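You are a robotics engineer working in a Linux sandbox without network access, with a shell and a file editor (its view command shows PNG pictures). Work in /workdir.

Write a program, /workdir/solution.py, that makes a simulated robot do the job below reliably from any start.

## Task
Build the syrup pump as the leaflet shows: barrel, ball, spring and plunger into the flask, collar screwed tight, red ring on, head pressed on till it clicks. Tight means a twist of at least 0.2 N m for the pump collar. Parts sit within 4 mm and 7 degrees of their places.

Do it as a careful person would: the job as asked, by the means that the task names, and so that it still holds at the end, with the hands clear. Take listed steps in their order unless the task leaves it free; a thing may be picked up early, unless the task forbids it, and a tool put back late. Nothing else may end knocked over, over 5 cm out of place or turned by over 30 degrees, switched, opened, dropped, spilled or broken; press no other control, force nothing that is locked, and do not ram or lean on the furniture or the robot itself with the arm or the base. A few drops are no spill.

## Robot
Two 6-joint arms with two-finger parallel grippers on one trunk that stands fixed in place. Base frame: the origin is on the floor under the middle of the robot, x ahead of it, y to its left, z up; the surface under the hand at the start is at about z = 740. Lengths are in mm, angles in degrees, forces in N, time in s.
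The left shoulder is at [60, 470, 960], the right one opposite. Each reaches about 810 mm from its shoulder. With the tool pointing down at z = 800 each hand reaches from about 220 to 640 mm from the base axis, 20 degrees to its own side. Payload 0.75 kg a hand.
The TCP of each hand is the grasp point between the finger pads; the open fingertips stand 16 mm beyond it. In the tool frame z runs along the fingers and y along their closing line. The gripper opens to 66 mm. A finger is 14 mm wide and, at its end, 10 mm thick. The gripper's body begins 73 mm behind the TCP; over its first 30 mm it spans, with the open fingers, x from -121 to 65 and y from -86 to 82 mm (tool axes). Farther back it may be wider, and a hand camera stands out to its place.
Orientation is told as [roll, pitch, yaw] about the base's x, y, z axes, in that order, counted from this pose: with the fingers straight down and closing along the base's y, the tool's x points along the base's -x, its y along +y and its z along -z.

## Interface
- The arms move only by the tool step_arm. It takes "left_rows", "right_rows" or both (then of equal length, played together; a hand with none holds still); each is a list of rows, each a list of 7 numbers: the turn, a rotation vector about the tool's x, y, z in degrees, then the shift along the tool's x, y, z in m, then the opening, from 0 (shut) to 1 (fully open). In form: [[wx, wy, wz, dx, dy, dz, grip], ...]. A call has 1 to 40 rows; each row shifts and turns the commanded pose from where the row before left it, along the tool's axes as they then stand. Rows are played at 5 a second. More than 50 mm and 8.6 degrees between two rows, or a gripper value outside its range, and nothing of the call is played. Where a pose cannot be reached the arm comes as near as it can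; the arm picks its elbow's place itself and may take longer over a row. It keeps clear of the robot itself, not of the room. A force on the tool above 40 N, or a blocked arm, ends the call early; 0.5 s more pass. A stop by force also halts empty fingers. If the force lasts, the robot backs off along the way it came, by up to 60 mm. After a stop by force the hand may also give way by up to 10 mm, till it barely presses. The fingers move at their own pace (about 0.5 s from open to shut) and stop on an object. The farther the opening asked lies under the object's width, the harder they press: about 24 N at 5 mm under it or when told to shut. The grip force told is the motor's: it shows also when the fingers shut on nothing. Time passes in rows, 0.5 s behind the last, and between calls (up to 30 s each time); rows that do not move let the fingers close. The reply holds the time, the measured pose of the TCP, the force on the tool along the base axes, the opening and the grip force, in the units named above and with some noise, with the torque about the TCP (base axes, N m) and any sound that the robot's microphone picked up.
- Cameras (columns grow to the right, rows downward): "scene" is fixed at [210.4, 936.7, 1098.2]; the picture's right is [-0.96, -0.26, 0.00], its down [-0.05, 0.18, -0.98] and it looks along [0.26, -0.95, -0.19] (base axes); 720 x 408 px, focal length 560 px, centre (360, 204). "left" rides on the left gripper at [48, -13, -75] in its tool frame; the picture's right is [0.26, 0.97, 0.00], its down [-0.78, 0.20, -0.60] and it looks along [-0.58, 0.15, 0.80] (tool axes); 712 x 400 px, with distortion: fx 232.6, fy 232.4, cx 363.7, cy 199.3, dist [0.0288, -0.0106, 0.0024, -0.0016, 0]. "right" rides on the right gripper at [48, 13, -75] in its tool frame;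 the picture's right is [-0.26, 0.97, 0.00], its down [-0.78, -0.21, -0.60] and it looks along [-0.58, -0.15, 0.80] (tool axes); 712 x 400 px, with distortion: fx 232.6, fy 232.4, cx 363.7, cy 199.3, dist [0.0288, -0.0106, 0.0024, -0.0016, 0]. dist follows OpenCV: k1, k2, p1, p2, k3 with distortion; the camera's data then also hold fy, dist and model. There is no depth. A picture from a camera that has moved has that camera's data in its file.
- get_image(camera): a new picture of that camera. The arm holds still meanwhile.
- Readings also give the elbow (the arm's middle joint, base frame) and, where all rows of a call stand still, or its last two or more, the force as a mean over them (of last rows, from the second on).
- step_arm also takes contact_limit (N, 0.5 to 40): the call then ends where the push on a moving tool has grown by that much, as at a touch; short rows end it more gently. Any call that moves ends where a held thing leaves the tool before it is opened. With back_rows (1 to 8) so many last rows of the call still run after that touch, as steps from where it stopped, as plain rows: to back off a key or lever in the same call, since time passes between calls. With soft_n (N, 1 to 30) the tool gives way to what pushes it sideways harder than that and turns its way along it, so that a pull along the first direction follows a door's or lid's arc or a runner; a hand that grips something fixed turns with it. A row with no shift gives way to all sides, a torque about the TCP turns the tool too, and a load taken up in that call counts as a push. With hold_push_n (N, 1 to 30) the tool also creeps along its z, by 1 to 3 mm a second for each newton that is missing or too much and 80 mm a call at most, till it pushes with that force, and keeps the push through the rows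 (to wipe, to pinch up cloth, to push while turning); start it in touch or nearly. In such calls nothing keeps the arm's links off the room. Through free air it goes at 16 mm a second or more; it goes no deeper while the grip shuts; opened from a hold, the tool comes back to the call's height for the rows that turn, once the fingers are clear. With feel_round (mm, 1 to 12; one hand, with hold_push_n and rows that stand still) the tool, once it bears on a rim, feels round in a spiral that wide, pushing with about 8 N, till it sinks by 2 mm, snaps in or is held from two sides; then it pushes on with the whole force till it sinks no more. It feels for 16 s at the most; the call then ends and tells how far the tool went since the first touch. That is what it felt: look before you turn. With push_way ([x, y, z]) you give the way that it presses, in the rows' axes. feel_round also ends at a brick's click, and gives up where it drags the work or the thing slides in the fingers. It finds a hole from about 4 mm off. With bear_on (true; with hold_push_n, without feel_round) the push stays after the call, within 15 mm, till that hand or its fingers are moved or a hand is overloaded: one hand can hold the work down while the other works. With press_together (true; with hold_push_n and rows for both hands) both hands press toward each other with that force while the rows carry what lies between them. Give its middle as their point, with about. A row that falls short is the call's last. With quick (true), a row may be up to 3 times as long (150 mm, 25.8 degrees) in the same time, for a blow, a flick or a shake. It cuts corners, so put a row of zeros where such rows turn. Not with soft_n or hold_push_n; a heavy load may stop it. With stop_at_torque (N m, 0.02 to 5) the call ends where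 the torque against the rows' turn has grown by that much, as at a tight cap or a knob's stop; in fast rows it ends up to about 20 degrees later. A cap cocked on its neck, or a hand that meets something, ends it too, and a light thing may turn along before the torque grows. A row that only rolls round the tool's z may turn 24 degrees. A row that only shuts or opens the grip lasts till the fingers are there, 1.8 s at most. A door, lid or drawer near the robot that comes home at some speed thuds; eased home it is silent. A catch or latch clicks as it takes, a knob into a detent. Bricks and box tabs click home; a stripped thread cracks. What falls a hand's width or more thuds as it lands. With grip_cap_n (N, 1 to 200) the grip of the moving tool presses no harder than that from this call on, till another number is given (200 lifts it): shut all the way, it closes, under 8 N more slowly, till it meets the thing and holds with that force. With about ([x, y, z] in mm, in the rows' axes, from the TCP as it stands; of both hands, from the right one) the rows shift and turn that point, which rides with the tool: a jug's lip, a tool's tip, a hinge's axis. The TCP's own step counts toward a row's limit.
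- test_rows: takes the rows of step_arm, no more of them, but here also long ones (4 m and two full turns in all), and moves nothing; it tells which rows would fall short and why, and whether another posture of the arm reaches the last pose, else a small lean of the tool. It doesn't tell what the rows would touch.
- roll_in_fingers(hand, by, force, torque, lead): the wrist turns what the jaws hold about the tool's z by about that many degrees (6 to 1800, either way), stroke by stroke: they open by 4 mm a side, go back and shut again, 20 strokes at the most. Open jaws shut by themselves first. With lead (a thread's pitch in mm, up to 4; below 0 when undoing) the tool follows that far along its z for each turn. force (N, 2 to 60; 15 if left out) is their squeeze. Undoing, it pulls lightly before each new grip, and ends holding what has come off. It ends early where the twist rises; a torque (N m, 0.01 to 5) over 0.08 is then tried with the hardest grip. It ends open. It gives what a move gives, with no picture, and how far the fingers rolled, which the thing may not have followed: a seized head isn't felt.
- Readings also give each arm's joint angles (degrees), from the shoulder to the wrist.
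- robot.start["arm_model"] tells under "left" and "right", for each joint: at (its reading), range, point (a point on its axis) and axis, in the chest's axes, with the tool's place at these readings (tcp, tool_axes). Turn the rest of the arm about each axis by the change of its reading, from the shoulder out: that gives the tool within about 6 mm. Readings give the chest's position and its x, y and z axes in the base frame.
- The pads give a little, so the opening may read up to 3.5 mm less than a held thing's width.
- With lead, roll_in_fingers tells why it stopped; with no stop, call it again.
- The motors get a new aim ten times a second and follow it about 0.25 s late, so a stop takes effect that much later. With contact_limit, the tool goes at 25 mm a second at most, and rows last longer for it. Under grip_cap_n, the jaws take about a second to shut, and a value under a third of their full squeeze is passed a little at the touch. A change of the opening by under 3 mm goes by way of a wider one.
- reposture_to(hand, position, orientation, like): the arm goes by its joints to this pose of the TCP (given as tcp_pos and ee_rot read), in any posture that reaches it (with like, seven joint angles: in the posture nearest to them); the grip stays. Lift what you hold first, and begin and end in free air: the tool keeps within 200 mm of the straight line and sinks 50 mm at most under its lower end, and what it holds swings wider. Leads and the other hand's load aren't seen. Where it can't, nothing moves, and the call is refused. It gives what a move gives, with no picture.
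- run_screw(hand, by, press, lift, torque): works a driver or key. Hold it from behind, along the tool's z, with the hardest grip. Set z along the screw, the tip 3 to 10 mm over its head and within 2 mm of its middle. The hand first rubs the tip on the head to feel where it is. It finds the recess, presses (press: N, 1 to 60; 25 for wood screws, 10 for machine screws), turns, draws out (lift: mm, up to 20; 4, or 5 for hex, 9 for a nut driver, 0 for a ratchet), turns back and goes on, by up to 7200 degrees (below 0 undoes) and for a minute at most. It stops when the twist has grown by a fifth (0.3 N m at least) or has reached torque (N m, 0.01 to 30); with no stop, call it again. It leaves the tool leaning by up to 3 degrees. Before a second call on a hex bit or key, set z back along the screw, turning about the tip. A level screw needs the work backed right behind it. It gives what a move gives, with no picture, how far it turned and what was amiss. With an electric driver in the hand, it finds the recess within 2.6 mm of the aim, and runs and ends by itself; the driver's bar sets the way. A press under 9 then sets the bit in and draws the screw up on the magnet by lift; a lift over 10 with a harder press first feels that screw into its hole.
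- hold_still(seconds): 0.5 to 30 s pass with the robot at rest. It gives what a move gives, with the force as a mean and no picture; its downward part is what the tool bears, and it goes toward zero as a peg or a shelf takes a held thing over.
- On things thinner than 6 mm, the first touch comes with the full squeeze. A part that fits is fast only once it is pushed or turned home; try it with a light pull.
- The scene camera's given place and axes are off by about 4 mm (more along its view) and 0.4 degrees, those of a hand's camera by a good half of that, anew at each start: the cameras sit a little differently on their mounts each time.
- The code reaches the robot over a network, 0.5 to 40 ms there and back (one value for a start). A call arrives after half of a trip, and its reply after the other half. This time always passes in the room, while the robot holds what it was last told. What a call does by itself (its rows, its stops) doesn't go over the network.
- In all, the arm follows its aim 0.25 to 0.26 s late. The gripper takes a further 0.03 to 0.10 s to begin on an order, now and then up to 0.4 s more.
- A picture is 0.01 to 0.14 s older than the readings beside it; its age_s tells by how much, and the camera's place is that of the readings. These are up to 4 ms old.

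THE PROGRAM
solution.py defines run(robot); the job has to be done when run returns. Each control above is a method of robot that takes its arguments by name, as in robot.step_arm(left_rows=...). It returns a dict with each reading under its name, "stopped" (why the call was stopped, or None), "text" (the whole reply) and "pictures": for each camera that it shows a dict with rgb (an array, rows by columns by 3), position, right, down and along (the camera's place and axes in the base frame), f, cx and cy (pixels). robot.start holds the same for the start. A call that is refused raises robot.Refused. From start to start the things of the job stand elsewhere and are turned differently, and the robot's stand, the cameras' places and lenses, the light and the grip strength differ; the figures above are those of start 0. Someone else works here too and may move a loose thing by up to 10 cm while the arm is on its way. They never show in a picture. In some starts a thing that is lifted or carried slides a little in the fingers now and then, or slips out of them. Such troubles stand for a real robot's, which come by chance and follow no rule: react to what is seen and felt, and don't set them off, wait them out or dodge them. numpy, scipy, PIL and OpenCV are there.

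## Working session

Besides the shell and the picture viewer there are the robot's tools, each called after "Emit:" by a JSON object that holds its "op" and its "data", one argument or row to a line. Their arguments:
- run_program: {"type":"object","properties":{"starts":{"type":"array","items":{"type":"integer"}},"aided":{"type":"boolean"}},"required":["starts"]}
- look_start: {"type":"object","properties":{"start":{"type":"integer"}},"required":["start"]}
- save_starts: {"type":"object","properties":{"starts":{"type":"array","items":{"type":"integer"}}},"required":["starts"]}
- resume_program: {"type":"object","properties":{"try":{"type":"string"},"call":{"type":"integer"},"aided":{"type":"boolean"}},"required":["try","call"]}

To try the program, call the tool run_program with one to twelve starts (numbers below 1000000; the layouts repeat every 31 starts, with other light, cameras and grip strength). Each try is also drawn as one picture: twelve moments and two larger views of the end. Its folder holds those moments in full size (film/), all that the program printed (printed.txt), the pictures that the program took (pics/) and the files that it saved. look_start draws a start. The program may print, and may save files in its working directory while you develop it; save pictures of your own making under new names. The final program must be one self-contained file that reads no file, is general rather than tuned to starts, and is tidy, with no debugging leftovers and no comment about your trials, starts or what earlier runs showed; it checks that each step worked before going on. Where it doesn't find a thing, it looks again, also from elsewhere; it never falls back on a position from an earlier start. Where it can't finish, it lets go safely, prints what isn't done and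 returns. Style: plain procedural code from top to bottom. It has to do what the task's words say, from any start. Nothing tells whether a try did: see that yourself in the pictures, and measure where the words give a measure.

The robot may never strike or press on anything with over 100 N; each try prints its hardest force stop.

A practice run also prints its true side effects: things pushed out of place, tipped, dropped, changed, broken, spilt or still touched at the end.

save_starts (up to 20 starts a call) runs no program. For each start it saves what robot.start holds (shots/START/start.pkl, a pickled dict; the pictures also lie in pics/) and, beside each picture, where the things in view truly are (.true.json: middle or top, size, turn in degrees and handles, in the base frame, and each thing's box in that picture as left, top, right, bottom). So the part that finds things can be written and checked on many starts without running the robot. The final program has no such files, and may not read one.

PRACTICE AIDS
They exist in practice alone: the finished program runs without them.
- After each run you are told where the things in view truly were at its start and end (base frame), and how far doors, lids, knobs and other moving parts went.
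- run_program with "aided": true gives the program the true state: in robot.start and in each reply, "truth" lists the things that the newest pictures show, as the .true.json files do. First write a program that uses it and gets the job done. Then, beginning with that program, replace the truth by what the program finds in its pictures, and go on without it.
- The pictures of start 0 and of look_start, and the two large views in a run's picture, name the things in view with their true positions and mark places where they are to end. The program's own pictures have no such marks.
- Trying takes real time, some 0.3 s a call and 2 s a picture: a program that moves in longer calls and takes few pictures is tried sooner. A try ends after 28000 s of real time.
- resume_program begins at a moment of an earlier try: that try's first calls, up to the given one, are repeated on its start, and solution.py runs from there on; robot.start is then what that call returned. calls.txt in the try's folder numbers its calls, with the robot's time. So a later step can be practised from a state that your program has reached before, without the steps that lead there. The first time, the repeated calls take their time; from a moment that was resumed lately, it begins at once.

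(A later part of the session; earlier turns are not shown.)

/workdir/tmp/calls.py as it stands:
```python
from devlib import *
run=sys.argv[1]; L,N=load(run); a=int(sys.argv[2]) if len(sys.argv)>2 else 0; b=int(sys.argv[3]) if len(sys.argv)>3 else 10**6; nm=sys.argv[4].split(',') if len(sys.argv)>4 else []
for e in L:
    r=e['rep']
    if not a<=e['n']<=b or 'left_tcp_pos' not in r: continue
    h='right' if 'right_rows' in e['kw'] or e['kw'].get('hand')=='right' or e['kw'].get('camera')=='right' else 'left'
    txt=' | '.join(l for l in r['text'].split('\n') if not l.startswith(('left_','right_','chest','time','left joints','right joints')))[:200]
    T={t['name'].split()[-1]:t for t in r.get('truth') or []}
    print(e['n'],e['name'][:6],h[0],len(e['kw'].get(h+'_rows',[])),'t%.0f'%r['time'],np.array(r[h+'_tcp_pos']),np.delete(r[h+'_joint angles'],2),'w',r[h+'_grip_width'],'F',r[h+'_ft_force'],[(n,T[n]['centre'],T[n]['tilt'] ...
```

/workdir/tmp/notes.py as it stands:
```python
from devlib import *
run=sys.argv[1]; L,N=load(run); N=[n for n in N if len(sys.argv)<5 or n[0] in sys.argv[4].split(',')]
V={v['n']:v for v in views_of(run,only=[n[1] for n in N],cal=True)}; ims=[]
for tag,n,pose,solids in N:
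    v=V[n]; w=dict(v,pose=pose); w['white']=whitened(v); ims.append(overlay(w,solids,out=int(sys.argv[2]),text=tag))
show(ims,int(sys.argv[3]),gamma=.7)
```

Emit:
{"op": "run_program", "data": {
  "starts": [15,2],
  "aided": true
}}

```text
start 15: the program ran to its end; ended at 805 s after 562 calls; force stops 0; side effects: none; picture: runs/026_start15/film.png
truly, at the start (base frame, mm): syrup flask middle [382.0, 230.0, 815.0], turned 87.0 degrees; pump barrel middle [535.0, 44.0, 760.0], turned -137.0 degrees; valve ball middle [396.0, 53.0, 754.0], turned 51.0 degrees; pump spring middle [349.0, -133.0, 763.0], turned -109.0 degrees; pump plunger middle [530.0, -30.0, 785.0], turned -90.0 degrees; portion ring middle [477.0, 172.0, 746.0], turned -158.0 degrees; pump collar middle [482.0, -137.0, 758.0], turned -16.0 degrees; pump head middle [619.0, -51.0, 754.0], turned -108.0 degrees; pump parts board middle [425.0, -35.0, 766.0], turned -90.0 degrees
truly, at the end (base frame, mm): syrup flask middle [383.0, 230.0, 815.0], turned 84.0 degrees; pump plunger middle [382.0, 230.0, 906.0], turned -1.0 degrees; portion ring middle [383.0, 230.0, 903.0], turned 144.0 degrees; pump collar middle [383.0, 230.0, 886.0], turned 9.0 degrees; pump head middle [401.0, 228.0, 946.0], turned 85.0 degrees; pump leaflet middle [714.0, 247.0, 873.0], turned -91.0 degrees
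40
[441 620s] settle left [2.5  4.14 7.99]
something is in the way of the right hand
[441 620s] regain
[447 628s] sight head moved [-0.09 -0.25  0.07] ax [-0.  0.  1.] like 0.48
[447 628s] grip right cost 14.7 gap 17.2 pinch (22, 32) tilt 40
[454 638s] settle left [-1.73 -0.15 -3.35]
[458 643s] settle left [-0.78 -2.01 -5.19]
something is in the way of the right hand
[458 643s] regain
[464 650s] sight head moved [0.34 0.12 0.23] ax [-0.  0.  1.] like 0.47
[464 650s] grip right cost 15.6 gap 15.7 pinch (22, 32) tilt 45
[472 663s] settle left [-1.53 -1.49 -2.95]
[475 666s] load head like 0.55 d [-0.12  0.12 -1.54] lean -45.6>-45.3 y 0.1 w 30.3
[475 666s] took head [('right', 30.3, 33.2)]
[475 666s] put down right
[477 673s] load head like 0.56 d [ 0.22 -0.15  0.32] lean -45.3>-45.7 y -0.1 w 30.3
[481 678s] let go head held at [-0.24  1.92  1.85] F [-3.4, -2.9, 0.8]
[489 694s] sight head moved [ 1.09 -1.18 -0.16] ax [-0. -0.  1.] like 0.50
[489 694s] grip left cost 0.3 gap 30.0 pinch (22, 32) tilt 0
[500 708s] load head like 0.44 d [-0.72 -0.02 -0.56] lean -0.1>-0.3 y 0.0 w 30.5
[500 708s] took head [('left', 30.5, 33.1)]
[500 708s] put on head lean -0 angle 270 end 194
[504 714s] load head like 0.37 d [ 0.07  0.01 -0.23] lean -0.3>-0.2 y 0.0 w 30.4
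[504 714s] pump True d [-0.11  0.21  0.02] like 0.56 [-0. -0.  1.]
the head did not go on
[508 720s] regain
[509 722s] put on head lean -0 angle 270 end 194
[513 727s] load head like 0.48 d [-3.06  0.04  0.45] lean -0.2>-0.0 y 0.0 w 30.3
[513 727s] pump True d [-0.08  0.09  0.83] like 0.55 [ 0. -0.  1.]
[519 734s] load head like 0.42 d [ 0.12 -0.05 -0.29] lean -0.0>-0.1 y -0.0 w 30.3
[519 734s] let go head held at [ 0.57 -0.58  1.35] F [2.0, -0.8, 6.2]
[526 742s] pump True d [ 0.26 -0.18 -0.73] like 0.54 [ 0. -0.  1.]
[526 742s] on pump head True at [ -0.23  -1.14 195.43] tilt 1.5 yaw -97.1 like 0.47 <true d[-1.62 -0.65] low 195.5 tilt 1 relyaw -91>
[526 742s] == finish head
[534 768s] label 354 true -6.0
[539 775s] pump True d [ 0.22 -0.23  0.09] like 0.55 [ 0. -0.  1.]
[539 775s] on pump head True at [ -0.67  -1.12 195.57] tilt 1.6 yaw -97.2 like 0.50 <true d[-1.62 -0.65] low 195.5 tilt 1 relyaw -91>
[553 793s] !! step_arm snap None
[554 794s] pressed True [-2.0, 3.5, 16.8]
[561 802s] pump True d [-0.22  0.24 -0.11] like 0.47 [ 0. -0.  1.]
[561 802s] on pump head True at [ -0.12  -0.56 190.03] tilt 2.4 yaw -5.0 like 0.47 <true d[-1.43 -0.3 ] low 191.5 tilt 2 relyaw 1>
the head is in place
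[562 805s] END cpu 127

start 2: the program ran to its end; ended at 938 s after 731 calls; force stops 0; side effects: none; picture: runs/026_start2/film.png
truly, at the start (base frame, mm): syrup flask middle [313.0, 289.0, 815.0], turned 31.0 degrees; pump barrel middle [413.0, -77.0, 760.0], turned -123.0 degrees; valve ball middle [287.0, -178.0, 754.0], turned -26.0 degrees; pump spring middle [446.0, 2.0, 763.0], turned -44.0 degrees; pump plunger middle [483.0, -61.0, 785.0], turned -95.0 degrees; portion ring middle [261.0, 175.0, 746.0], turned 98.0 degrees; pump collar middle [521.0, -152.0, 758.0], turned -108.0 degrees; pump head middle [327.0, 144.0, 754.0], turned -34.0 degrees; pump parts board middle [378.0, -58.0, 766.0], turned -95.0 degrees; pump leaflet middle [585.0, 363.0, 873.0], turned -96.0 degrees
truly, at the end (base frame, mm): syrup flask middle [313.0, 289.0, 815.0], turned 31.0 degrees; pump barrel middle [313.0, 289.0, 824.0], turned -29.0 degrees; pump plunger middle [320.0, 34.0, 785.0], turned -63.0 degrees; portion ring middle [261.0, 175.0, 746.0], turned 98.0 degrees; pump collar middle [521.0, -151.0, 758.0], turned -107.0 degrees; pump head middle [327.0, 144.0, 754.0], turned -34.0 degrees; pump leaflet middle [585.0, 363.0, 873.0], turned -96.0 degrees; pump parts board middle [377.0, -57.0, 766.0], turned -94.0 degrees
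d [ 0.02 -0.06 -0.02] lean -29.5>-29.6 y -0.1 w 8.6
[595 785s] pump True d [-0.21  0.2   0.29] like 0.57 
[605 794s] settle left [ 1.78 -3.43  0.84]
the plunger did not go on
[606 796s] regain
[607 798s] put on plunger lean -30 angle 330 end 131
[611 802s] load plunger like 0.53 d [-0.01  0.05  0.12] lean -29.6>-29.7 y -0.1 w 8.6
[611 802s] pump True d [ 0.31 -0.25 -0.42] like 0.57 
[621 811s] settle left [ 5.37 -1.77  1.19]
the plunger did not go on
[622 814s] regain
[623 816s] put on plunger lean -30 angle 330 end 131
[627 819s] load plunger like 0.53 d [ 0.16  0.01 -0.14] lean -29.7>-29.6 y -0.0 w 8.6
[627 819s] pump True d [-0.17  0.03  0.32] like 0.57 
[637 829s] settle left [ 4.87 -0.77  1.13]
the plunger did not go on
[638 831s] regain
[639 833s] put on plunger lean -30 angle 330 end 131
[643 836s] load plunger like 0.54 d [-0.02 -0.03  0.07] lean -29.6>-29.8 y -0.1 w 8.6
[643 836s] pump True d [-0.05 -0.47 -0.31] like 0.57 
[653 846s] settle left [ 4.87 -1.8   0.88]
the plunger did not go on
[654 848s] regain
[655 850s] put on plunger lean -30 angle 330 end 131
[659 854s] load plunger like 0.54 d [ 0.06 -0.03  0.06] lean -29.8>-29.8 y -0.1 w 8.6
[659 854s] pump True d [ 0.28  0.2  -0.1 ] like 0.57 
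[669 864s] settle left [ 4.41 -1.34  1.91]
the plunger did not go on
[670 865s] regain
[671 868s] put on plunger lean -30 angle 330 end 131
[675 871s] load plunger like 0.53 d [-0.    0.04  0.11] lean -29.8>-30.0 y -0.1 w 8.6
[675 871s] pump True d [-0.47 -0.14  0.31] like 0.57 
[685 881s] settle left [ 2.34  1.06 -2.37]
the plunger did not go on
[686 883s] regain
[687 885s] put on plunger lean -30 angle 330 end 131
[691 889s] load plunger like 0.54 d [-0.04  0.02  0.07] lean -30.0>-30.1 y -0.1 w 8.6
[691 889s] pump True d [ 0.14  0.52 -0.16] like 0.57 
[701 898s] settle left [ 4.69 -3.    1.1 ]
the plunger did not go on
[702 900s] regain
[703 902s] put on plunger lean -30 angle 330 end 131
[707 906s] load plunger like 0.53 d [-0.09  0.06  0.28] lean -30.1>-30.3 y -0.0 w 8.6
[707 906s] pump True d [ 0.16 -0.11  0.04] like 0.57 
[717 915s] settle left [ 4.38 -2.16  1.8 ]
the plunger did not go on
[718 917s] regain
Not done: plunger, collar, ring, head, because the plunger could not be put on
[719 919s] regain
[719 919s] put down left
[721 923s] load plunger like 0.47 d [ 0.14  0.14 -0.19] lean -30.3>-30.2 y 0.1 w 8.6
[725 927s] settle left [ 1.33 -1.83 -0.13]
[728 932s] let go plunger held at [-3.89  1.77  0.22] F [-0.4, 1.3, -0.3]
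[731 938s] END cpu 128
```

```bash
cd /workdir; cat runs/026_start15/printed.txt | cut -c1-260 | head -150
```

```text
[48 63s] found {'flask': [378.0, 228.0, 815.0], 'ring': [476.0, 172.0, 747.0], 'ball': [395.0, 52.0, 754.0], 'collar': [481.0, -136.0, 758.0], 'head': [636.0, -54.0, 755.0], 'barrel': [533.0, 46.0, 760.0], 'plunger': [527.0, -28.0, 785.0], 'spring': [347.0, -1
[48 63s] == add barrel
[53 100s] sight barrel moved [ 0.9  -0.86 -0.02] ax [-0.69  0.72  0.06] like 0.48
[53 100s] grip left cost 2.0 gap 30.0 pinch (108, 23.5) tilt 10
[61 113s] settle left [-0.76  1.42 -1.75]
[64 116s] load barrel like 0.45 d [-0.75  0.03  0.18] lean 75.8>75.2 y 0.4 w 22.0
[64 116s] took barrel [('left', 22.0, 33.2)]
[64 116s] put on barrel lean 75 angle 240 end 53
[68 124s] load barrel like 0.55 d [-0.06 -0.02  0.11] lean 75.2>75.1 y 0.3 w 22.0
[68 124s] pump True d [ 0.86  0.03 -0.19] like 0.57 
[82 144s] load barrel like 0.41 d [-0.03 -0.31  0.33] lean 75.1>75.0 y 1.0 w 22.0
[82 144s] let go barrel held at [ 1.4  -0.52 39.99] F [-0.7, 1.5, 5.1]
[89 152s] pump True d [ 1.05 -0.4   0.41] like 0.47 
[89 152s] on pump barrel True at [ 0.25  1.45 15.47] tilt 0.5 yaw -0.0 like 0.56 <true d[0. 0.] low 15.0 tilt 0 relyaw -126>
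the barrel is in place
[89 152s] == add ball
[94 163s] sight ball moved [-0.13  0.29 -0.75] ax [-0.  0.  1.] like 0.50
[94 163s] grip left cost 1.4 gap 30.0 pinch (6, 12) tilt 0
[106 177s] load ball like 0.31 d [-0.83  0.27  0.11] lean 0.1>0.1 y -0.0 w 10.2
[106 177s] took ball [('left', 10.2, 33.3)]
[106 177s] put on ball lean 0 angle 315 end 153
[110 182s] load ball like 0.50 d [-0.2  -0.09  0.42] lean 0.0>0.0 y -0.0 w 10.2
[110 182s] pump True d [-1.71  1.19 -0.01] like 0.55 
[114 186s] load ball like 0.30 d [0.12 0.41 0.29] lean 0.0>0.0 y 0.0 w 10.2
[114 186s] let go ball held at [-0.15 -0.64 67.65] F [-0.8, 0.7, 0.2]
[120 194s] ball in True <true d[-1.  0.] low 86.0 tilt 9 relyaw -26>
the ball is in place
[120 194s] == add spring
[125 203s] sight spring moved [ 1.05 -0.89  0.3 ] ax [0. 0. 1.] like 0.40
[125 203s] grip left cost 4.6 gap 18.6 pinch (22, 15.2) tilt 25
[133 215s] settle left [ 0.59 -0.4   3.3 ]
[136 218s] load spring like 0.51 d [-1.99 -0.07  0.11] lean -25.1>-24.9 y 0.0 w 14.3
[136 218s] took spring [('left', 14.3, 33.0)]
[136 218s] put on spring lean -25 angle 315 end 147
[140 225s] load spring like 0.54 d [0.09 0.06 0.02] lean -24.9>-25.2 y -0.0 w 14.3
[140 225s] pump True d [-0.22  0.26 -0.39] like 0.49 
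[152 236s] load spring like 0.52 d [0.09 0.12 0.06] lean -25.2>-25.2 y -0.0 w 14.3
[152 236s] let go spring held at [ 1.55  0.71 48.71] F [3.1, -2.1, -1.6]
[159 244s] pump True d [ 0.11  0.17 -0.1 ] like 0.49 
the spring is in place
[159 244s] == add plunger
[164 251s] sight plunger moved [ 0.23 -0.46 -0.12] ax [ 0. -0.  1.] like 0.43
[164 251s] grip left cost 5.0 gap 30.0 pinch (60, 10) tilt 30
[171 261s] settle left [-0.82 -0.43 -6.15]
[175 266s] settle left [-0.25 -0.54  4.1 ]
[178 268s] load plunger like 0.44 d [-1.47  0.27  0.18] lean -29.7>-28.8 y -0.1 w 8.3
[178 268s] took plunger [('left', 8.3, 33.2)]
[178 268s] put on plunger lean -29 angle 315 end 131
[182 275s] load plunger like 0.48 d [ 0.5  -0.04 -0.72] lean -28.8>-28.7 y -0.3 w 8.3
[182 275s] pump True d [-0.11  0.09  0.13] like 0.53 
[193 287s] load plunger like 0.30 d [-0.65  0.13 -0.82] lean -28.7>-22.2 y -0.5 w 8.3
[193 287s] let go plunger held at [ 1.57 -2.76  4.04] F [1.3, -1.8, 1.6]
[200 295s] pump True d [-0.58 -0.19 -0.05] like 0.53 
[200 295s] on pump plunger True at [ -0.61   0.11 128.8 ] tilt 1.1 yaw -0.0 like 0.32 <true d[-1. -1.] low 129.0 tilt 0 relyaw -173>
the plunger is in place
[200 295s] == add collar
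[206 305s] sight collar moved [-0.19  0.28  1.54] ax [ 0. -0.  1.] like 0.47
[206 305s] grip right cost 6.4 gap 30.0 pinch (10, 43) tilt 0
[215 316s] load collar like 0.51 d [-0.2  -0.08  0.39] lean 0.5>0.9 y 0.4 w 41.8
[215 316s] took collar [('right', 41.8, 33.1)]
[215 316s] put down right
[217 320s] load collar like 0.49 d [-0.11  0.01  0.23] lean 0.9>0.5 y 0.0 w 41.8
[222 326s] let go collar held at [1.08 0.54 0.79] F [0.2, 2.2, 1.0]
[230 342s] sight collar moved [ 2.13 -1.02  0.96] ax [0. 0. 1.] like 0.47
[230 342s] grip left cost 0.2 gap 29.6 pinch (10, 43) tilt 0
[239 354s] load collar like 0.47 d [ 0.18 -0.    1.32] lean 0.4>0.3 y -0.1 w 42.0
[239 354s] took collar [('left', 42.0, 33.2)]
[239 354s] put on collar lean 0 angle 135 end 143
[243 359s] load collar like 0.63 d [-0.05  0.01  0.1 ] lean 0.3>0.3 y -0.1 w 42.0
[243 359s] pump True d [ 0.01 -0.59 -0.2 ] like 0.48 [-0.   -0.01  1.  ]
[251 372s] load collar like 0.44 d [-0.01 -0.01  0.01] lean 0.3>0.3 y -0.1 w 42.0
[251 372s] let go collar held at [ 1.06 -0.15  2.38] F [4.4, -2.3, 4.0]
[258 381s] pump True d [0.09 0.22 1.33] like 0.38 [-0. -0.  1.]
[258 381s] on pump collar True at [  0.49  -0.31 144.14] tilt 0.1 yaw 0.8 like 0.53 <true d[0. 0.] low 145.0 tilt 0 relyaw -64>
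[258 381s] == tighten
[263 391s] pump True d [ 0.88 -0.81 -0.24] like 0.40 [ 0. -0.  1.]
[263 391s] on pump collar True at [  0.46  -0.16 144.37] tilt 0.2 yaw -0.6 like 0.53 <true d[0. 0.] low 145.0 tilt 0 relyaw -64>
[305 435s] stroke twist 0.05000000000000002 tq 8 2 11 7 12 5 10 12 9 8 7 8 9 13 11 13 14 9 9 13 8 5 13 5 14 10 13 13 9 10 12 7 13 12 8 grip 33.3
[311 451s] pump True d [ 0.16  0.35 -0.15] like 0.42 [ 0. -0.  1.]
[311 451s] on pump collar True at [  0.39  -0.31 140.72] tilt 0.4 yaw -1.5 like 0.53 <true d[0. 0.] low 141.0 tilt 0 relyaw -25>
[353 494s] stroke twist 0.04000000000000001 tq -2 -7 13 12 13 13 8 11 10 9 8 10 11 12 7 7 5 10 9 8 9 13 9 8 10 11 12 6 12 14 10 9 7 9 -4 grip 33.6
[359 510s] pump True d [0.22 0.12 0.14] like 0.42 [ 0. -0.  1.]
[359 510s] on pump collar True at [  0.35  -0.5  136.96] tilt 0.2 yaw 0.4 like 0.53 <true d[0. 0.] low 137.0 tilt 0 relyaw 16>
[384 537s] stroke twist 0.72 tq -7 9 12 13 13 11 13 10 11 9 34 82 -5 grip 33.5
[389 543s] pump True d [ 1.26  0.58 -0.22] like 0.44 [-0. -0.  1.]
[389 543s] on pump collar True at [  0.59  -0.69 136.4 ] tilt 0.2 yaw 2.2 like 0.52 <true d[0. 0.] low 136.0 tilt 0 relyaw -75>
the collar is in place
[389 543s] == add ring
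[394 554s] sight ring moved [-0.52 -0.08  0.2 ] ax [-0.  0.  1.] like 0.54
[394 554s] grip left cost 1.6 gap 15.7 pinch (6.5, 22) tilt 0
[407 568s] load ring like 0.42 d [-0.52 -0.05 -0.41] lean 0.4>0.8 y -0.2 w 20.6
[407 568s] took ring [('left', 20.6, 33.1)]
[407 568s] put on ring lean 1 angle 135 end 159
[411 576s] load ring like 0.49 d [ 0.33 -0.09 -0.48] lean 0.8>4.9 y -0.8 w 20.6
[411 576s] pump True d [-0.86  0.91 -0.23] like 0.51 [-0. -0.  1.]
[419 587s] load ring like 0.18 d [ 0.22 -0.03 -0.4 ] lean 4.9>3.8 y -0.8 w 20.6
[419 587s] let go ring held at [ 1.08 -0.33  2.19] F [-0.6, -0.7, 5.8]
[426 596s] pump True d [ 0.1  -0.2  -0.07] like 0.52 [-0. -0.  1.]
[426 596s] on pump ring True at [  0.11  -0.34 156.92] tilt 0.2 yaw 0.1 like 0.59 <true d[0. 0.] low 156.5 tilt 0 relyaw 59>
the ring is in place
[426 596s] == add head
[432 607s] sight head moved [-0.25  1.84  0.55] ax [-0.  0.  1.] like 0.45
[432 607s] grip right cost 14.8 gap 17.6 pinch (22, 32) tilt 40
[441 620s] settle left [2.5  4.14 7.99]
something is in the way of the right hand
[441 620s] regain
[447 628s] sight head moved [-0.09 -0.25  0.07] ax [-0.  0.  1.] like 0.48
[447 628s] grip right cost 14.7 gap 17.2 pinch (22, 32) tilt 40
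[454 638s] settle left [-1.73 -0.15 -3.35]
[458 643s] settle left [-0.78 -2.01 -5.19]
something is in the way of the right hand
[458 643s] regain
[464 650s] sight head moved [0.34 0.12 0.23] ax [-0.  0.  1.] like 0.47
[464 650s] grip right cost 15.6 gap 15.7 pinch (22, 32) tilt 45
[472 663s] settle left [-1.53 -1.49 -2.95]
[475 666s] load head like 0.55 d [-0.12  0.12 -1.54] lean -45.6>-45.3 y 0.1 w 30.3
[475 666s] took head [('right', 30.3, 33.2)]
[475 666s] put down right
[477 673s] load head like 0.56 d [ 0.22 -0.15  0.32] lean -45.3>-45.7 y -0.1 w 30.3
[481 678s] let go head held at [-0.24  1.92  1.85] F [-3.4, -2.9, 0.8]
[489 694s] sight head moved [ 1.09 -1.18 -0.16] ax [-0. -0.  1.] like 0.50
[489 694s] grip left cost 0.3 gap 30.0 pinch (22, 32) tilt 0
[500 708s] load head like 0.44 d [-0.72 -0.02 -0.56] lean -0.1>-0.3 y 0.0 w 30.5
[500 708s] took head [('left', 30.5, 33.1)]
[500 708s] put on head lean -0 angle 270 end 194
[504 714s] load head like 0.37 d [ 0.07  0.01 -0.23] lean -0.3>-0.2 y 0.0 w 30.4
[504 714s] pump True d [-0.11  0.21  0.02] like 0.56 [-0. -0.  1.]
the head did not go on
[508 720s] regain
[509 722s] put on head lean -0 angle 270 end 194
[513 727s] load head like 0.48 d [-3.06  0.04  0.45] lean -0.2>-0.0 y 0.0 w 30.3
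[513 727s] pump True d [-0.08  0.09  0.83] like 0.55 [ 0. -0.  1.]
[519 734s] load head like 0.42 d [ 0.12 -0.05 -0.29] lean -0.0>-0.1 y -0.0 w 30.3
[519 734s] let go head held at [ 0.57 -0.58  1.35] F [2.0, -0.8, 6.2]
[526 742s] pump True d [ 0.26 -0.18 -0.73] like 0.54 [ 0. -0.  1.]
[526 742s] on pump head True at [ -0.23  -1.14 195.43] tilt 1.5 yaw -97.1 like 0.47 <true d[-1.62 -0.65] low 195.5 tilt 1 relyaw -91>
[526 742s] == finish head
[534 768s] label 354 true -6.0
[539 775s] pump True d [ 0.22 -0.23  0.09] like 0.55 [ 0. -0.  1.]
[539 775s] on pump head True at [ -0.67  -1.12 195.57] tilt 1.6 yaw -97.2 like 0.50 <true d[-1.62 -0.65] low 195.5 tilt 1 relyaw -91>
[553 793s] !! step_arm snap None
[554 794s] pressed True [-2.0, 3.5, 16.8]
[561 802s] pump True d [-0.22  0.24 -0.11] like 0.47 [ 0. -0.  1.]
[561 802s] on pump head True at [ -0.12  -0.56 190.03] tilt 2.4 yaw -5.0 like 0.47 <true d[-1.43 -0.3 ] low 191.5 tilt 2 relyaw 1>
the head is in place
[562 805s] END cpu 127
```

```bash
cd /workdir; cat runs/026_start2/printed.txt | cut -c1-260 | head -90
```

```text
[48 63s] found {'flask': [314.0, 294.0, 815.0], 'ring': [263.0, 179.0, 747.0], 'ball': [293.0, -173.0, 754.0], 'collar': [527.0, -144.0, 758.0], 'head': [340.0, 166.0, 755.0], 'barrel': [418.0, -71.0, 760.0], 'plunger': [487.0, -53.0, 785.0], 'spring': [449.0,
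[48 63s] == add barrel
[53 100s] sight barrel moved [ 0.35 -0.93 -0.14] ax [-0.84  0.54  0.06] like 0.55
[53 100s] grip left cost 3.4 gap 12.3 pinch (122, 23.5) tilt 15
[63 116s] load barrel like 0.52 d [ 0.18  0.05 -0.63] lean 71.2>71.3 y -0.4 w 22.6
[63 116s] took barrel [('left', 22.6, 33.5)]
[63 116s] put on barrel lean 71 angle 240 end 39
[67 126s] load barrel like 0.53 d [ 0.06 -0.01 -0.2 ] lean 71.3>71.1 y -0.4 w 22.6
[67 126s] pump True d [ 0.06 -0.02 -1.9 ] like 0.56 
[77 136s] settle left [-1.39  0.66 -0.28]
[85 150s] load barrel like 0.38 d [-0.03 -0.05  0.02] lean 71.1>71.2 y 0.0 w 22.6
[85 150s] let go barrel held at [ 0.7  -0.19 27.55] F [1.1, 2.0, 7.8]
[92 158s] pump True d [ 1.22 -0.13  1.  ] like 0.47 
[92 158s] on pump barrel True at [ 0.25  1.46 15.56] tilt 0.8 yaw 0.0 like 0.61 <true d[0. 0.] low 15.0 tilt 0 relyaw -61>
the barrel is in place
[92 158s] == add ball
[98 169s] sight ball moved [ 0.13  1.69 -0.42] ax [-0.  0.  1.] like 0.43
[98 169s] grip right cost 7.4 gap 21.5 pinch (6, 12) tilt 0
[107 180s] load ball like 0.30 d [-1.5  -0.08 -1.22] lean -0.2>-0.2 y -0.0 w 9.8
[107 180s] took ball [('right', 9.8, 33.1)]
[107 180s] put down right
[109 185s] load ball like 0.33 d [-0.28 -0.26  1.12] lean 0.0>0.0 y -0.0 w 9.8
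[116 193s] let go ball held at [-0.38 -1.68 -0.15] F [-1.9, -5.1, 0.4]
[124 207s] sight ball moved [-0.66 -4.96 -0.13] ax [ 0. -0.  1.] like 0.47
[124 207s] grip left cost 1.4 gap 30.0 pinch (6, 12) tilt 0
[133 218s] load ball like 0.32 d [0.4  0.44 1.16] lean 0.2>0.2 y 0.0 w 9.8
[133 218s] took ball [('left', 9.8, 33.2)]
[133 218s] put on ball lean 0 angle 330 end 153
[137 226s] load ball like 0.53 d [-0.25  0.02  0.99] lean 0.0>-0.0 y 0.0 w 9.8
[137 226s] pump True d [-1.38  0.83 -0.13] like 0.57 
[146 234s] load ball like 0.29 d [0.15 0.46 0.09] lean -0.0>-0.0 y 0.0 w 9.8
[146 234s] let go ball held at [ 0.63  0.12 66.31] F [1.9, -1.5, 0.2]
[152 241s] ball in True <true d[0. 1.] low 86.0 tilt 18 relyaw -21>
the ball is in place
[152 241s] == add spring
[157 249s] sight spring moved [ 0.18 -0.68 -0.06] ax [-0.  0.  1.] like 0.49
[157 249s] grip left cost 1.7 gap 22.8 pinch (22, 15.2) tilt 10
[165 260s] settle left [ 3.17 -3.87  6.4 ]
something is in the way of the left hand
[165 260s] regain
[171 268s] sight spring moved [ 0.07  0.04 -0.82] ax [0. 0. 1.] like 0.47
[171 268s] grip left cost 1.7 gap 22.9 pinch (22, 15.2) tilt 10
[182 282s] load spring like 0.41 d [ 1.7  -0.15 -1.23] lean -10.3>5.0 y -0.2 w 14.3
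[182 282s] took spring [('left', 14.3, 33.1)]
[182 282s] put on spring lean 5 angle 150 end 143
[186 288s] load spring like 0.46 d [-0.07 -0.1  -0.1 ] lean 5.0>5.4 y -0.1 w 14.3
[186 288s] pump True d [-0.    0.22 -0.26] like 0.60 
the spring did not go on
[197 299s] regain
[198 302s] put on spring lean 5 angle 150 end 143
[202 305s] load spring like 0.54 d [ 1.78  0.19 -0.11] lean 5.4>21.3 y -0.1 w 14.2
[202 305s] pump True d [-0.1   0.14  0.08] like 0.61 
the spring did not go on
[205 311s] regain
[206 313s] put on spring lean 21 angle 150 end 145
[210 316s] load spring like 0.44 d [-0.01  0.11 -0.05] lean 21.3>21.6 y -0.2 w 14.2
[210 316s] pump True d [-0.18  0.58  0.46] like 0.64 
the spring did not go on
[213 322s] regain
[214 324s] put on spring lean 22 angle 150 end 145
[218 328s] load spring like 0.46 d [ 0.75 -0.14 -0.06] lean 21.6>22.1 y -0.3 w 14.2
[218 328s] pump True d [ 0.17 -0.14 -0.67] like 0.64 
the spring did not go on
[221 334s] regain
[222 336s] put on spring lean 22 angle 150 end 145
[226 340s] load spring like 0.39 d [0.18 0.03 0.17] lean 22.1>22.2 y -0.3 w 14.2
[226 340s] pump True d [-0.24  0.07  0.  ] like 0.63 
the spring did not go on
[229 346s] regain
[230 348s] put on spring lean 22 angle 150 end 145
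[234 352s] load spring like 0.40 d [ 0.33  0.03 -0.79] lean 22.2>22.3 y -0.2 w 14.2
[234 352s] pump True d [ 0.13 -0.07  0.69] like 0.64 
the spring did not go on
[240 360s] regain
[241 362s] put on spring lean 22 angle 150 end 147
[245 365s] load spring like 0.41 d [ 0.33  0.06 -1.07] lean 22.3>21.7 y -0.1 w 14.2
[245 365s] pump True d [-0.09  0.09 -0.28] like 0.64 
the spring did not go on
[248 370s] regain
[249 373s] put on spring lean 22 angle 150 end 147
[253 376s] load spring like 0.39 d [ 0.08 -0.23 -0.1 ] lean 21.7>21.4 y -0.1 w 14.2
[253 376s] pump True d [ 0.13 -0.11  0.18] like 0.64 
the spring did not go on
[264 387s] regain
[265 389s] put on spring lean 21 angle 150 end 147
[269 394s] load spring like 0.37 d [ 0.05 -0.08 -0.16] lean 21.4>21.4 y -0.1 w 14.2
[269 394s] pump True d [-0.14  0.02 -0.47] like 0.63 
the spring did not go on
[276 402s] regain
[277 404s] put on spring lean 21 angle 150 end 147
```

View /workdir/runs/026_start15/film.png

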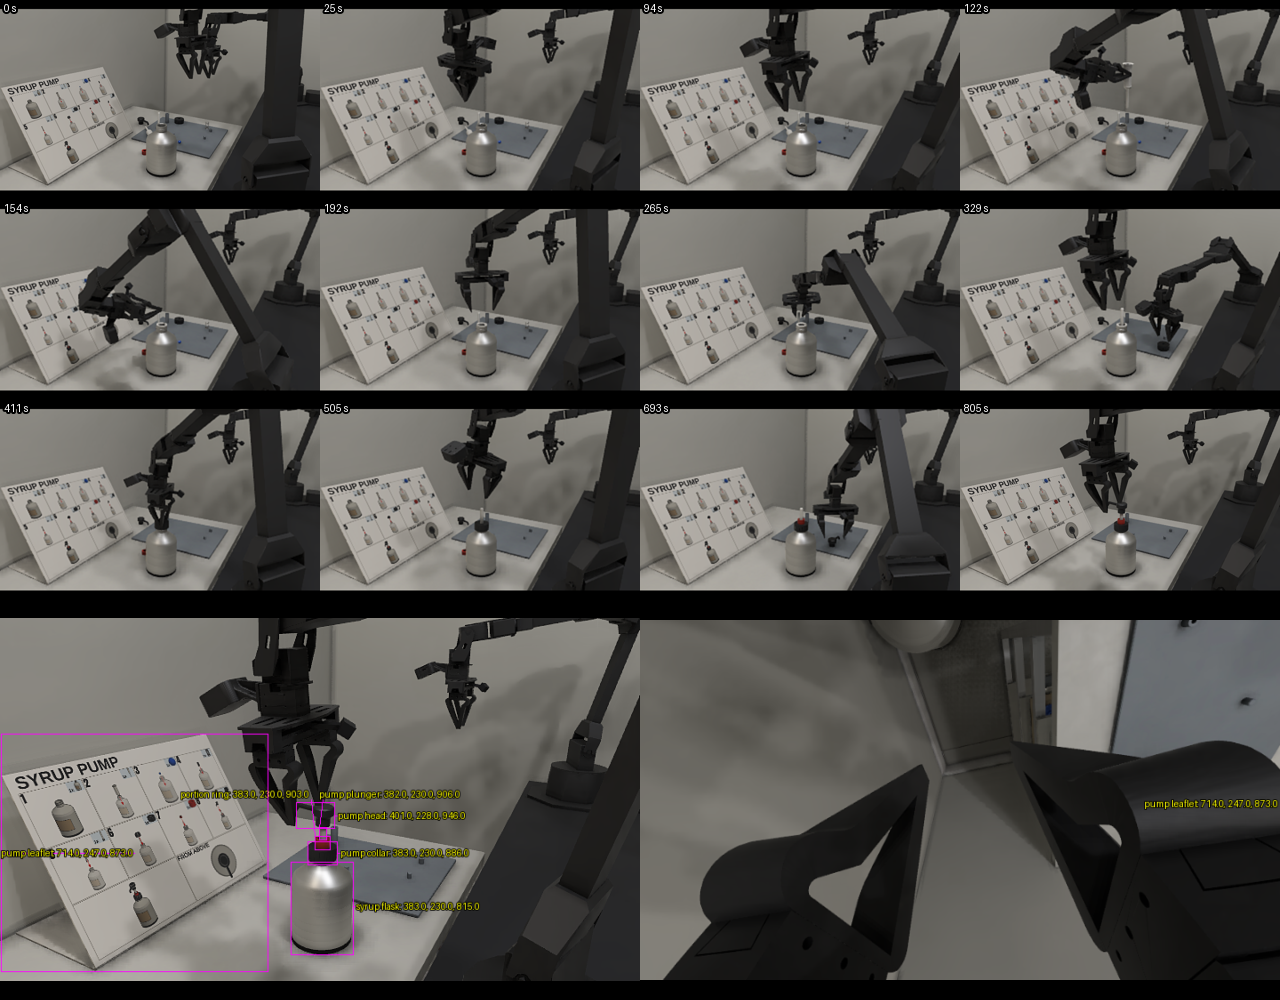

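```bash
cd /workdir; cat runs/026_start2/printed.txt | cut -c1-260 | sed -n 90,190p | grep -v "regain\|pump True"; ls -la --time-style=full-iso runs/026_start2 runs/026_start15 | cut -c24-; ls -la --time-style=full-iso runs/026_start2/pics | awk 'NR%20==4{print $7,$9}'; ./py tmp/calls.py 026_start2 155 205 spring | cut -c1-220
```

```text
[277 404s] put on spring lean 21 angle 150 end 147
[281 409s] load spring like 0.37 d [ 0.42 -0.04 -0.97] lean 21.4>21.7 y -0.0 w 14.2
the spring has shifted in the fingers
[281 409s] put down left
[283 414s] load spring like 0.35 d [-1.09  0.02 -0.95] lean 21.7>30.3 y 0.0 w 14.2
[289 422s] let go spring held at [-3.14 -0.21  3.1 ] F [3.6, -2.9, 0.6]
[296 434s] sight spring moved [ 1.97 -1.16 -9.8 ] ax [0.92 0.38 0.  ] like 0.34
[296 434s] grip left cost 7.7 gap 24.0 pinch (22, 15.2) tilt 0
[301 443s] sight spring moved [-2.03 -0.    0.74] ax [ 0.93  0.36 -0.  ] like 0.29
[301 443s] grip left cost 5.8 gap 21.7 pinch (22, 15.2) tilt 0
[312 455s] load spring like 0.40 d [ 0.25 -0.06  1.1 ] lean 90.6>90.6 y -0.1 w 14.3
[312 455s] took spring [('left', 14.3, 33.5)]
[312 455s] put on spring lean 91 angle 240 end 145
[317 468s] load spring like 0.51 d [0.83 0.16 0.53] lean 90.6>89.8 y -0.3 w 14.3
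[326 477s] load spring like 0.47 d [-0.19 -0.11  0.36] lean 89.8>89.7 y -0.3 w 14.3
[326 477s] let go spring held at [-2.12 -1.1  45.27] F [-0.2, -1.2, -2.7]
the spring is in place
[333 485s] == add plunger
[338 500s] sight plunger moved [-1.11 -0.05 -0.54] ax [-0.  0.  1.] like 0.43
[338 500s] grip left cost 4.5 gap 30.0 pinch (60, 10) tilt 30
[353 519s] load plunger like 0.45 d [-0.64 -0.11 -0.69] lean -30.2>-29.4 y -0.3 w 8.6
[353 519s] took plunger [('left', 8.6, 32.8)]
[353 519s] put on plunger lean -29 angle 330 end 131
[357 526s] load plunger like 0.53 d [ 0.12  0.39 -0.06] lean -29.4>-29.4 y 0.0 w 8.6
[367 536s] settle left [ 1.36  1.39 -0.62]
the plunger did not go on
[369 540s] put on plunger lean -29 angle 330 end 131
[373 544s] load plunger like 0.53 d [0.01 0.03 0.15] lean -29.4>-29.5 y 0.0 w 8.6
[383 553s] settle left [ 1.21 -0.89  0.61]
the plunger did not go on
[385 557s] put on plunger lean -30 angle 330 end 131
[389 561s] load plunger like 0.52 d [ 0.05  0.04 -0.02] lean -29.5>-29.6 y 0.1 w 8.6
the plunger did not go on
[402 576s] put on plunger lean -30 angle 330 end 131
[406 579s] load plunger like 0.52 d [-0.02 -0.03  0.23] lean -29.6>-29.7 y -0.0 w 8.6
the plunger did not go on
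[418 593s] put on plunger lean -30 angle 330 end 131
[422 597s] load plunger like 0.53 d [ 0.12 -0.03 -0.17] lean -29.7>-29.7 y -0.0 w 8.6
the plunger did not go on
[431 608s] put on plunger lean -30 angle 330 end 131
[435 612s] load plunger like 0.53 d [ 0.02 -0.01  0.18] lean -29.7>-29.8 y -0.0 w 8.6
the plunger did not go on
[447 626s] put on plunger lean -30 angle 330 end 131
[451 629s] load plunger like 0.52 d [0.01 0.08 0.03] lean -29.8>-29.9 y 0.1 w 8.6
[461 639s] settle left [ 1.37 -1.97  0.52]
the plunger did not go on
[463 643s] put on plunger lean -30 angle 330 end 131
[467 646s] load plunger like 0.52 d [0.07 0.   0.06] lean -29.9>-29.9 y 0.0 w 8.6
[477 656s] settle left [ 0.58  1.93 -0.06]
the plunger did not go on
[479 660s] put on plunger lean -30 angle 330 end 131
[483 663s] load plunger like 0.52 d [ 0.12 -0.05 -0.05] lean -29.9>-29.9 y -0.0 w 8.6
[493 673s] settle left [ 2.22 -1.78  0.34]
the plunger did not go on
[495 677s] put on plunger lean -30 angle 330 end 131
[499 680s] load plunger like 0.52 d [-0.03 -0.02  0.08] lean -29.9>-30.1 y -0.0 w 8.6
[509 690s] settle left [ 2.27 -1.35  0.89]
the plunger did not go on
[511 694s] put on plunger lean -30 angle 330 end 131
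[515 697s] load plunger like 0.53 d [ 0.18  0.   -0.15] lean -30.1>-30.0 y -0.0 w 8.6
[525 707s] settle left [ 1.56 -5.31  0.16]
the plunger did not go on
[527 712s] put on plunger lean -30 angle 330 end 131
[531 715s] load plunger like 0.52 d [-0.01  0.03  0.08] lean -30.0>-30.1 y 0.0 w 8.6
[541 724s] settle left [ 3.24 -4.21 -0.6 ]
the plunger did not go on
[543 729s] put on plunger lean -30 angle 330 end 131
[547 732s] load plunger like 0.53 d [ 0.21 -0.06 -0.1 ] lean -30.1>-30.0 y -0.0 w 8.6
[557 742s] settle left [ 2.36 -2.51  0.59]
the plunger did not go on
[559 746s] put on plunger lean -30 angle 330 end 131


nt    4096 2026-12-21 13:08:30.537595289 +0000 .
nt    4096 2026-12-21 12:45:47.309562941 +0000 ..
nt   11748 1970-01-01 00:00:00.000000000 +0000 calls.txt
nt    4096 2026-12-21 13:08:30.481595287 +0000 film
nt 1128236 1970-01-01 00:00:00.000000000 +0000 film.png
nt 2579031 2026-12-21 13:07:49.185594308 +0000 log.pkl
nt   12288 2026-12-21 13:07:45.949763183 +0000 pics
nt    9530 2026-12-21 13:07:49.121882744 +0000 printed.txt
nt  107696 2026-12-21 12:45:47.132422012 +0000 solution.py



nt    4096 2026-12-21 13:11:49.589600012 +0000 .
nt    4096 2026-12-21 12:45:47.309562941 +0000 ..
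nt   15320 1970-01-01 00:00:00.000000000 +0000 calls.txt
nt    4096 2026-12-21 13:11:49.469600009 +0000 film
nt 1148412 1970-01-01 00:00:00.000000000 +0000 film.png
nt 3372652 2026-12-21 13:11:01.277598866 +0000 log.pkl
nt   12288 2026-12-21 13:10:43.126301255 +0000 pics
nt   13052 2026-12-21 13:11:01.168783761 +0000 printed.txt
nt  107696 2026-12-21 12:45:47.316734795 +0000 solution.py
00:00:00.000000000 000_left.json
00:00:00.000000000 025_left.json
00:00:00.000000000 051_right.json
00:00:00.000000000 110_left.json
00:00:00.000000000 170_left.json
00:00:00.000000000 231_left.json
00:00:00.000000000 277_left.json
00:00:00.000000000 335_left.json
00:00:00.000000000 391_left.json
00:00:00.000000000 463_left.json
00:00:00.000000000 543_left.json
00:00:00.000000000 625_left.json
00:00:00.000000000 707_left.json
156 step_a l 5 t249 [424.8 -29.4 819.6] [53.4 59.7 38.5  1.4 72.4  3.7] w 65.6 F [-6.8, 10.2, 0.5] [('spring', [446.0, 2.0, 763.0], 0)] 
158 step_a l 2 t252 [424.6 -29.7 819.7] [53.5 60.  38.1  1.4 72.8  3.7] w 31.5 F [-7.8, 10.2, 0.4] [('spring', [446.0, 2.0, 763.0], 0)] 
159 step_a l 4 t254 [445.2  -0.9 816.3] [50.1 55.3 48.1  2.2 66.3  0.6] w 31.5 F [8.2, -9.1, -2.0] [('spring', [446.0, 2.0, 763.0], 0)] 
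160 step_a l 6 t256 [446.1   3.6 783.7] [49.8 57.7 49.6  1.9 63.   0.6] w 31.5 F [1.1, -2.6, 1.8] [('spring', [446.0, 2.0, 763.0], 0)] 
161 step_a l 1 t256 [445.2   2.1 786.7] [49.8 57.3 50.   2.4 62.7  0.7] w 31.5 F [7.8, -10.2, -2.6] [('spring', [446.0, 2.0, 763.0], 0)] 
162 step_a l 4 t258 [443.8   4.6 772.3] [50.  58.4 50.5  1.7 61.7  0.6] w 31.5 F [-5.4, 6.7, 1.7] [('spring', [446.0, 2.0, 763.0], 0)] 
163 step_a l 1 t258 [444.7   2.2 776.7] [50.  58.2 50.1  1.8 61.8  0.6] w 31.5 F [-0.5, 0.3, -3.2] [('spring', [446.0, 2.0, 763.0], 0)] 
164 step_a l 1 t259 [448.1  -1.5 784.4] [50.  57.7 49.8  1.8 61.3  0.6] w 31.5 F [7.2, -8.0, -2.5] [('spring', [446.0, 2.0, 763.0], 0)] 
165 step_a l 1 t260 [443.1   5.4 773.2] [50.1 58.6 49.8  1.5 62.8  0.7] w 31.5 F [-5.2, 6.9, 0.9] [('spring', [446.0, 2.0, 763.0], 0)] 
166 step_a l 8 t262 [444.8   3.5 813.4] [50.1 55.5 48.1  1.4 67.2  0.7] w 31.5 F [2.8, -3.3, -2.4] [('spring', [446.0, 2.0, 763.0], 0)] 
167 step_a l 2 t265 [443.2   4.  814.3] [50.1 55.4 48.   1.6 67.7  0.7] w 65.5 F [-0.9, 1.8, -2.7] [('spring', [446.0, 2.0, 763.0], 0)] 
168 step_a l 4 t266 [476.5  21.  818.6] [46.3 57.6 42.9  2.7 70.3 -3.5] w 65.5 F [-7.1, 7.1, 0.1] [('spring', [446.0, 2.0, 763.0], 0)] 
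170 step_a l 5 t268 [424.8 -29.8 818.7] [53.5 60.2 37.8  1.1 72.9  4.3] w 65.5 F [-7.5, 10.9, 1.7] [('spring', [446.0, 2.0, 763.0], 0)] 
172 step_a l 2 t272 [426.  -31.4 817.2] [53.6 60.3 37.9  1.1 72.1  4.3] w 31.6 F [4.6, -4.5, -0.2] [('spring', [446.0, 2.0, 763.0], 0)] 
173 step_a l 4 t273 [445.3  -0.2 815.1] [50.1 55.2 48.4  2.  66.1  0.6] w 31.6 F [8.4, -10.5, -1.5] [('spring', [446.0, 2.0, 763.0], 0)] 
174 step_a l 6 t275 [445.9   2.6 783.8] [49.9 57.7 49.6  2.1 62.8  0.5] w 31.6 F [1.2, -1.0, 2.3] [('spring', [446.0, 2.0, 763.0], 0)] 
175 step_a l 1 t275 [443.    5.3 783.1] [49.8 57.7 49.7  2.2 63.9  0.5] w 31.6 F [-1.2, 0.4, -2.8] [('spring', [446.0, 2.0, 763.0], 0)] 
176 step_a l 1 t276 [446.8   1.8 788.8] [49.8 57.3 49.5  2.  63.   0.6] w 31.6 F [0.1, 0.4, -3.3] [('spring', [446.0, 2.0, 763.0], 0)] 
177 step_a l 5 t278 [445.2   3.8 773.5] [49.8 58.3 50.5  2.1 61.4  0.6] w 31.6 F [-0.5, 0.5, 1.5] [('spring', [446.0, 2.0, 763.0], 0)] 
178 step_a l 1 t278 [445.    3.9 776.3] [49.8 58.  50.6  2.1 61.6  0.9] w 31.6 F [1.2, -0.3, -2.4] [('spring', [446.0, 2.0, 763.0], 0)] 
179 step_a l 1 t279 [446.2   1.4 779.3] [49.8 57.8 50.4  2.4 61.2  0.9] w 31.6 F [3.3, -1.8, -2.8] [('spring', [446.0, 2.0, 763.0], 0)] 
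180 step_a l 2 t280 [447.3  -0.7 781.6] [49.8 57.6 50.4  2.5 60.8  0.9] w 14.3 F [3.1, -5.0, -0.6] [('spring', [446.0, 0.0, 765.0], 1)] 
181 step_a l 6 t282 [445.9  -0.1 804.6] [49.8 55.6 49.8  2.6 63.6  0.9] w 14.3 F [0.0, -0.5, -3.1] [('spring', [445.0, 1.0, 788.0], 1)] 
183 step_a l 15 t286 [315.4 246.  942.6] [ 39.4   3.7 108.6   3.3  72.5   9.3] w 14.3 F [3.6, -4.9, 0.0] [('spring', [312.0, 251.0, 928.0], 16)] 
185 step_a l 5 t288 [337.5 317.7 941. ] [ 27.6  -0.2 113.8   2.   71.3  -2.5] w 14.3 F [4.0, -3.4, -0.2] [('spring', [333.0, 322.0, 927.0], 16)] 
187 step_a l 4 t290 [315.6 284.  936.6] [ 34.3   0.4 114.1   3.   70.9   4.2] w 14.3 F [0.7, 0.0, 1.6] [('spring', [312.0, 289.0, 922.0], 16)] 
188 step_a l 4 t291 [316.8 285.1 927.3] [ 34.3   1.3 114.9   2.5  69.3   4.2] w 14.3 F [0.9, -0.2, 1.4] [('spring', [313.0, 290.0, 913.0], 16)] 
189 step_a l 1 t292 [313.9 285.7 924.7] [ 34.3   1.4 115.4   2.9  69.3   3.8] w 14.3 F [1.1, -0.3, 1.7] [('spring', [310.0, 291.0, 911.0], 17)] 
190 step_a l 1 t293 [314.8 286.2 922.4] [ 34.3   1.8 115.4   2.5  69.    3.8] w 14.3 F [-0.2, 0.1, 1.5] [('spring', [311.0, 291.0, 908.0], 17)] 
191 step_a l 1 t294 [316.9 285.1 926.2] [ 34.3   1.1 115.4   2.5  68.5   3.7] w 14.3 F [2.1, -1.5, -2.6] [('spring', [313.0, 290.0, 912.0], 16)] 
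192 step_a l 1 t294 [315.7 285.9 926.8] [ 34.3   1.  115.4   2.5  69.    3.8] w 14.3 F [0.3, 0.6, -2.0] [('spring', [312.0, 291.0, 912.0], 16)] 
193 step_a l 1 t295 [315.7 284.2 926.9] [ 34.3   1.  115.4   2.9  68.7   3.7] w 14.3 F [-3.0, 1.2, -0.4] [('spring', [312.0, 289.0, 912.0], 16)] 
194 step_a l 1 t296 [316.3 284.3 926.2] [ 34.3   1.1 115.4   2.8  68.6   3.6] w 14.3 F [-2.7, 1.8, 0.0] [('spring', [313.0, 289.0, 912.0], 16)] 
195 step_a l 1 t296 [315.9 286.  925.4] [ 34.3   1.3 115.3   2.4  69.    3.6] w 14.3 F [-2.6, 1.5, -0.4] [('spring', [312.0, 291.0, 911.0], 16)] 
196 step_a l 1 t297 [315.7 284.8 925.1] [ 34.3   1.4 115.3   2.8  68.8   3.7] w 14.3 F [-2.3, 2.7, -0.8] [('spring', [312.0, 290.0, 910.0], 16)] 
197 step_a l 8 t299 [317.  284.5 919.4] [ 34.3   1.9 115.9   2.6  67.4   4.2] w 14.3 F [-0.6, -0.9, 13.0] [('spring', [313.0, 290.0, 905.0], 16)] 
198 step_a l 8 t302 [315.6 285.  956.2] [ 34.3  -1.2 112.    2.7  74.6   4.3] w 14.2 F [-0.6, 0.1, -3.6] [('spring', [312.0, 290.0, 942.0], 16)] 
199 step_a l 4 t303 [313.9 246.3 940.3] [ 39.5   4.  108.8   3.4  72.6   9.1] w 14.2 F [-3.4, 3.6, 0.1] [('spring', [310.0, 251.0, 926.0], 17)] 
201 step_a l 5 t305 [336.9 317.  940.6] [ 27.7   0.2 113.5   2.   71.8  -2.5] w 14.2 F [4.6, -3.3, -0.2] [('spring', [333.0, 322.0, 926.0], 17)] 
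203 step_a l 5 t307 [316.6 282.6 933.7] [ 33.9  11.3 103.    3.6  87.2   3.7] w 14.2 F [-4.4, 2.8, -0.6] [('spring', [310.0, 290.0, 922.0], 33)] 
204 step_a l 4 t308 [318.9 282.9 922.8] [ 33.7  12.4 103.7   3.4  85.3   2.9] w 14.2 F [0.4, -1.7, 1.7] [('spring', [312.0, 290.0, 911.0], 33)] 
205 step_a l 8 t311 [320.7 281.6 915.6] [ 33.7  13.  104.2   3.4  83.7   3.3] w 14.2 F [5.5, -1.5, 14.0] [('spring', [314.0, 289.0, 904.0], 34)] 
```

```bash
cd /workdir; ./py tmp/notes.py 026_start2 220 7 "load spring,part spring"
```

```text
(no output)
```

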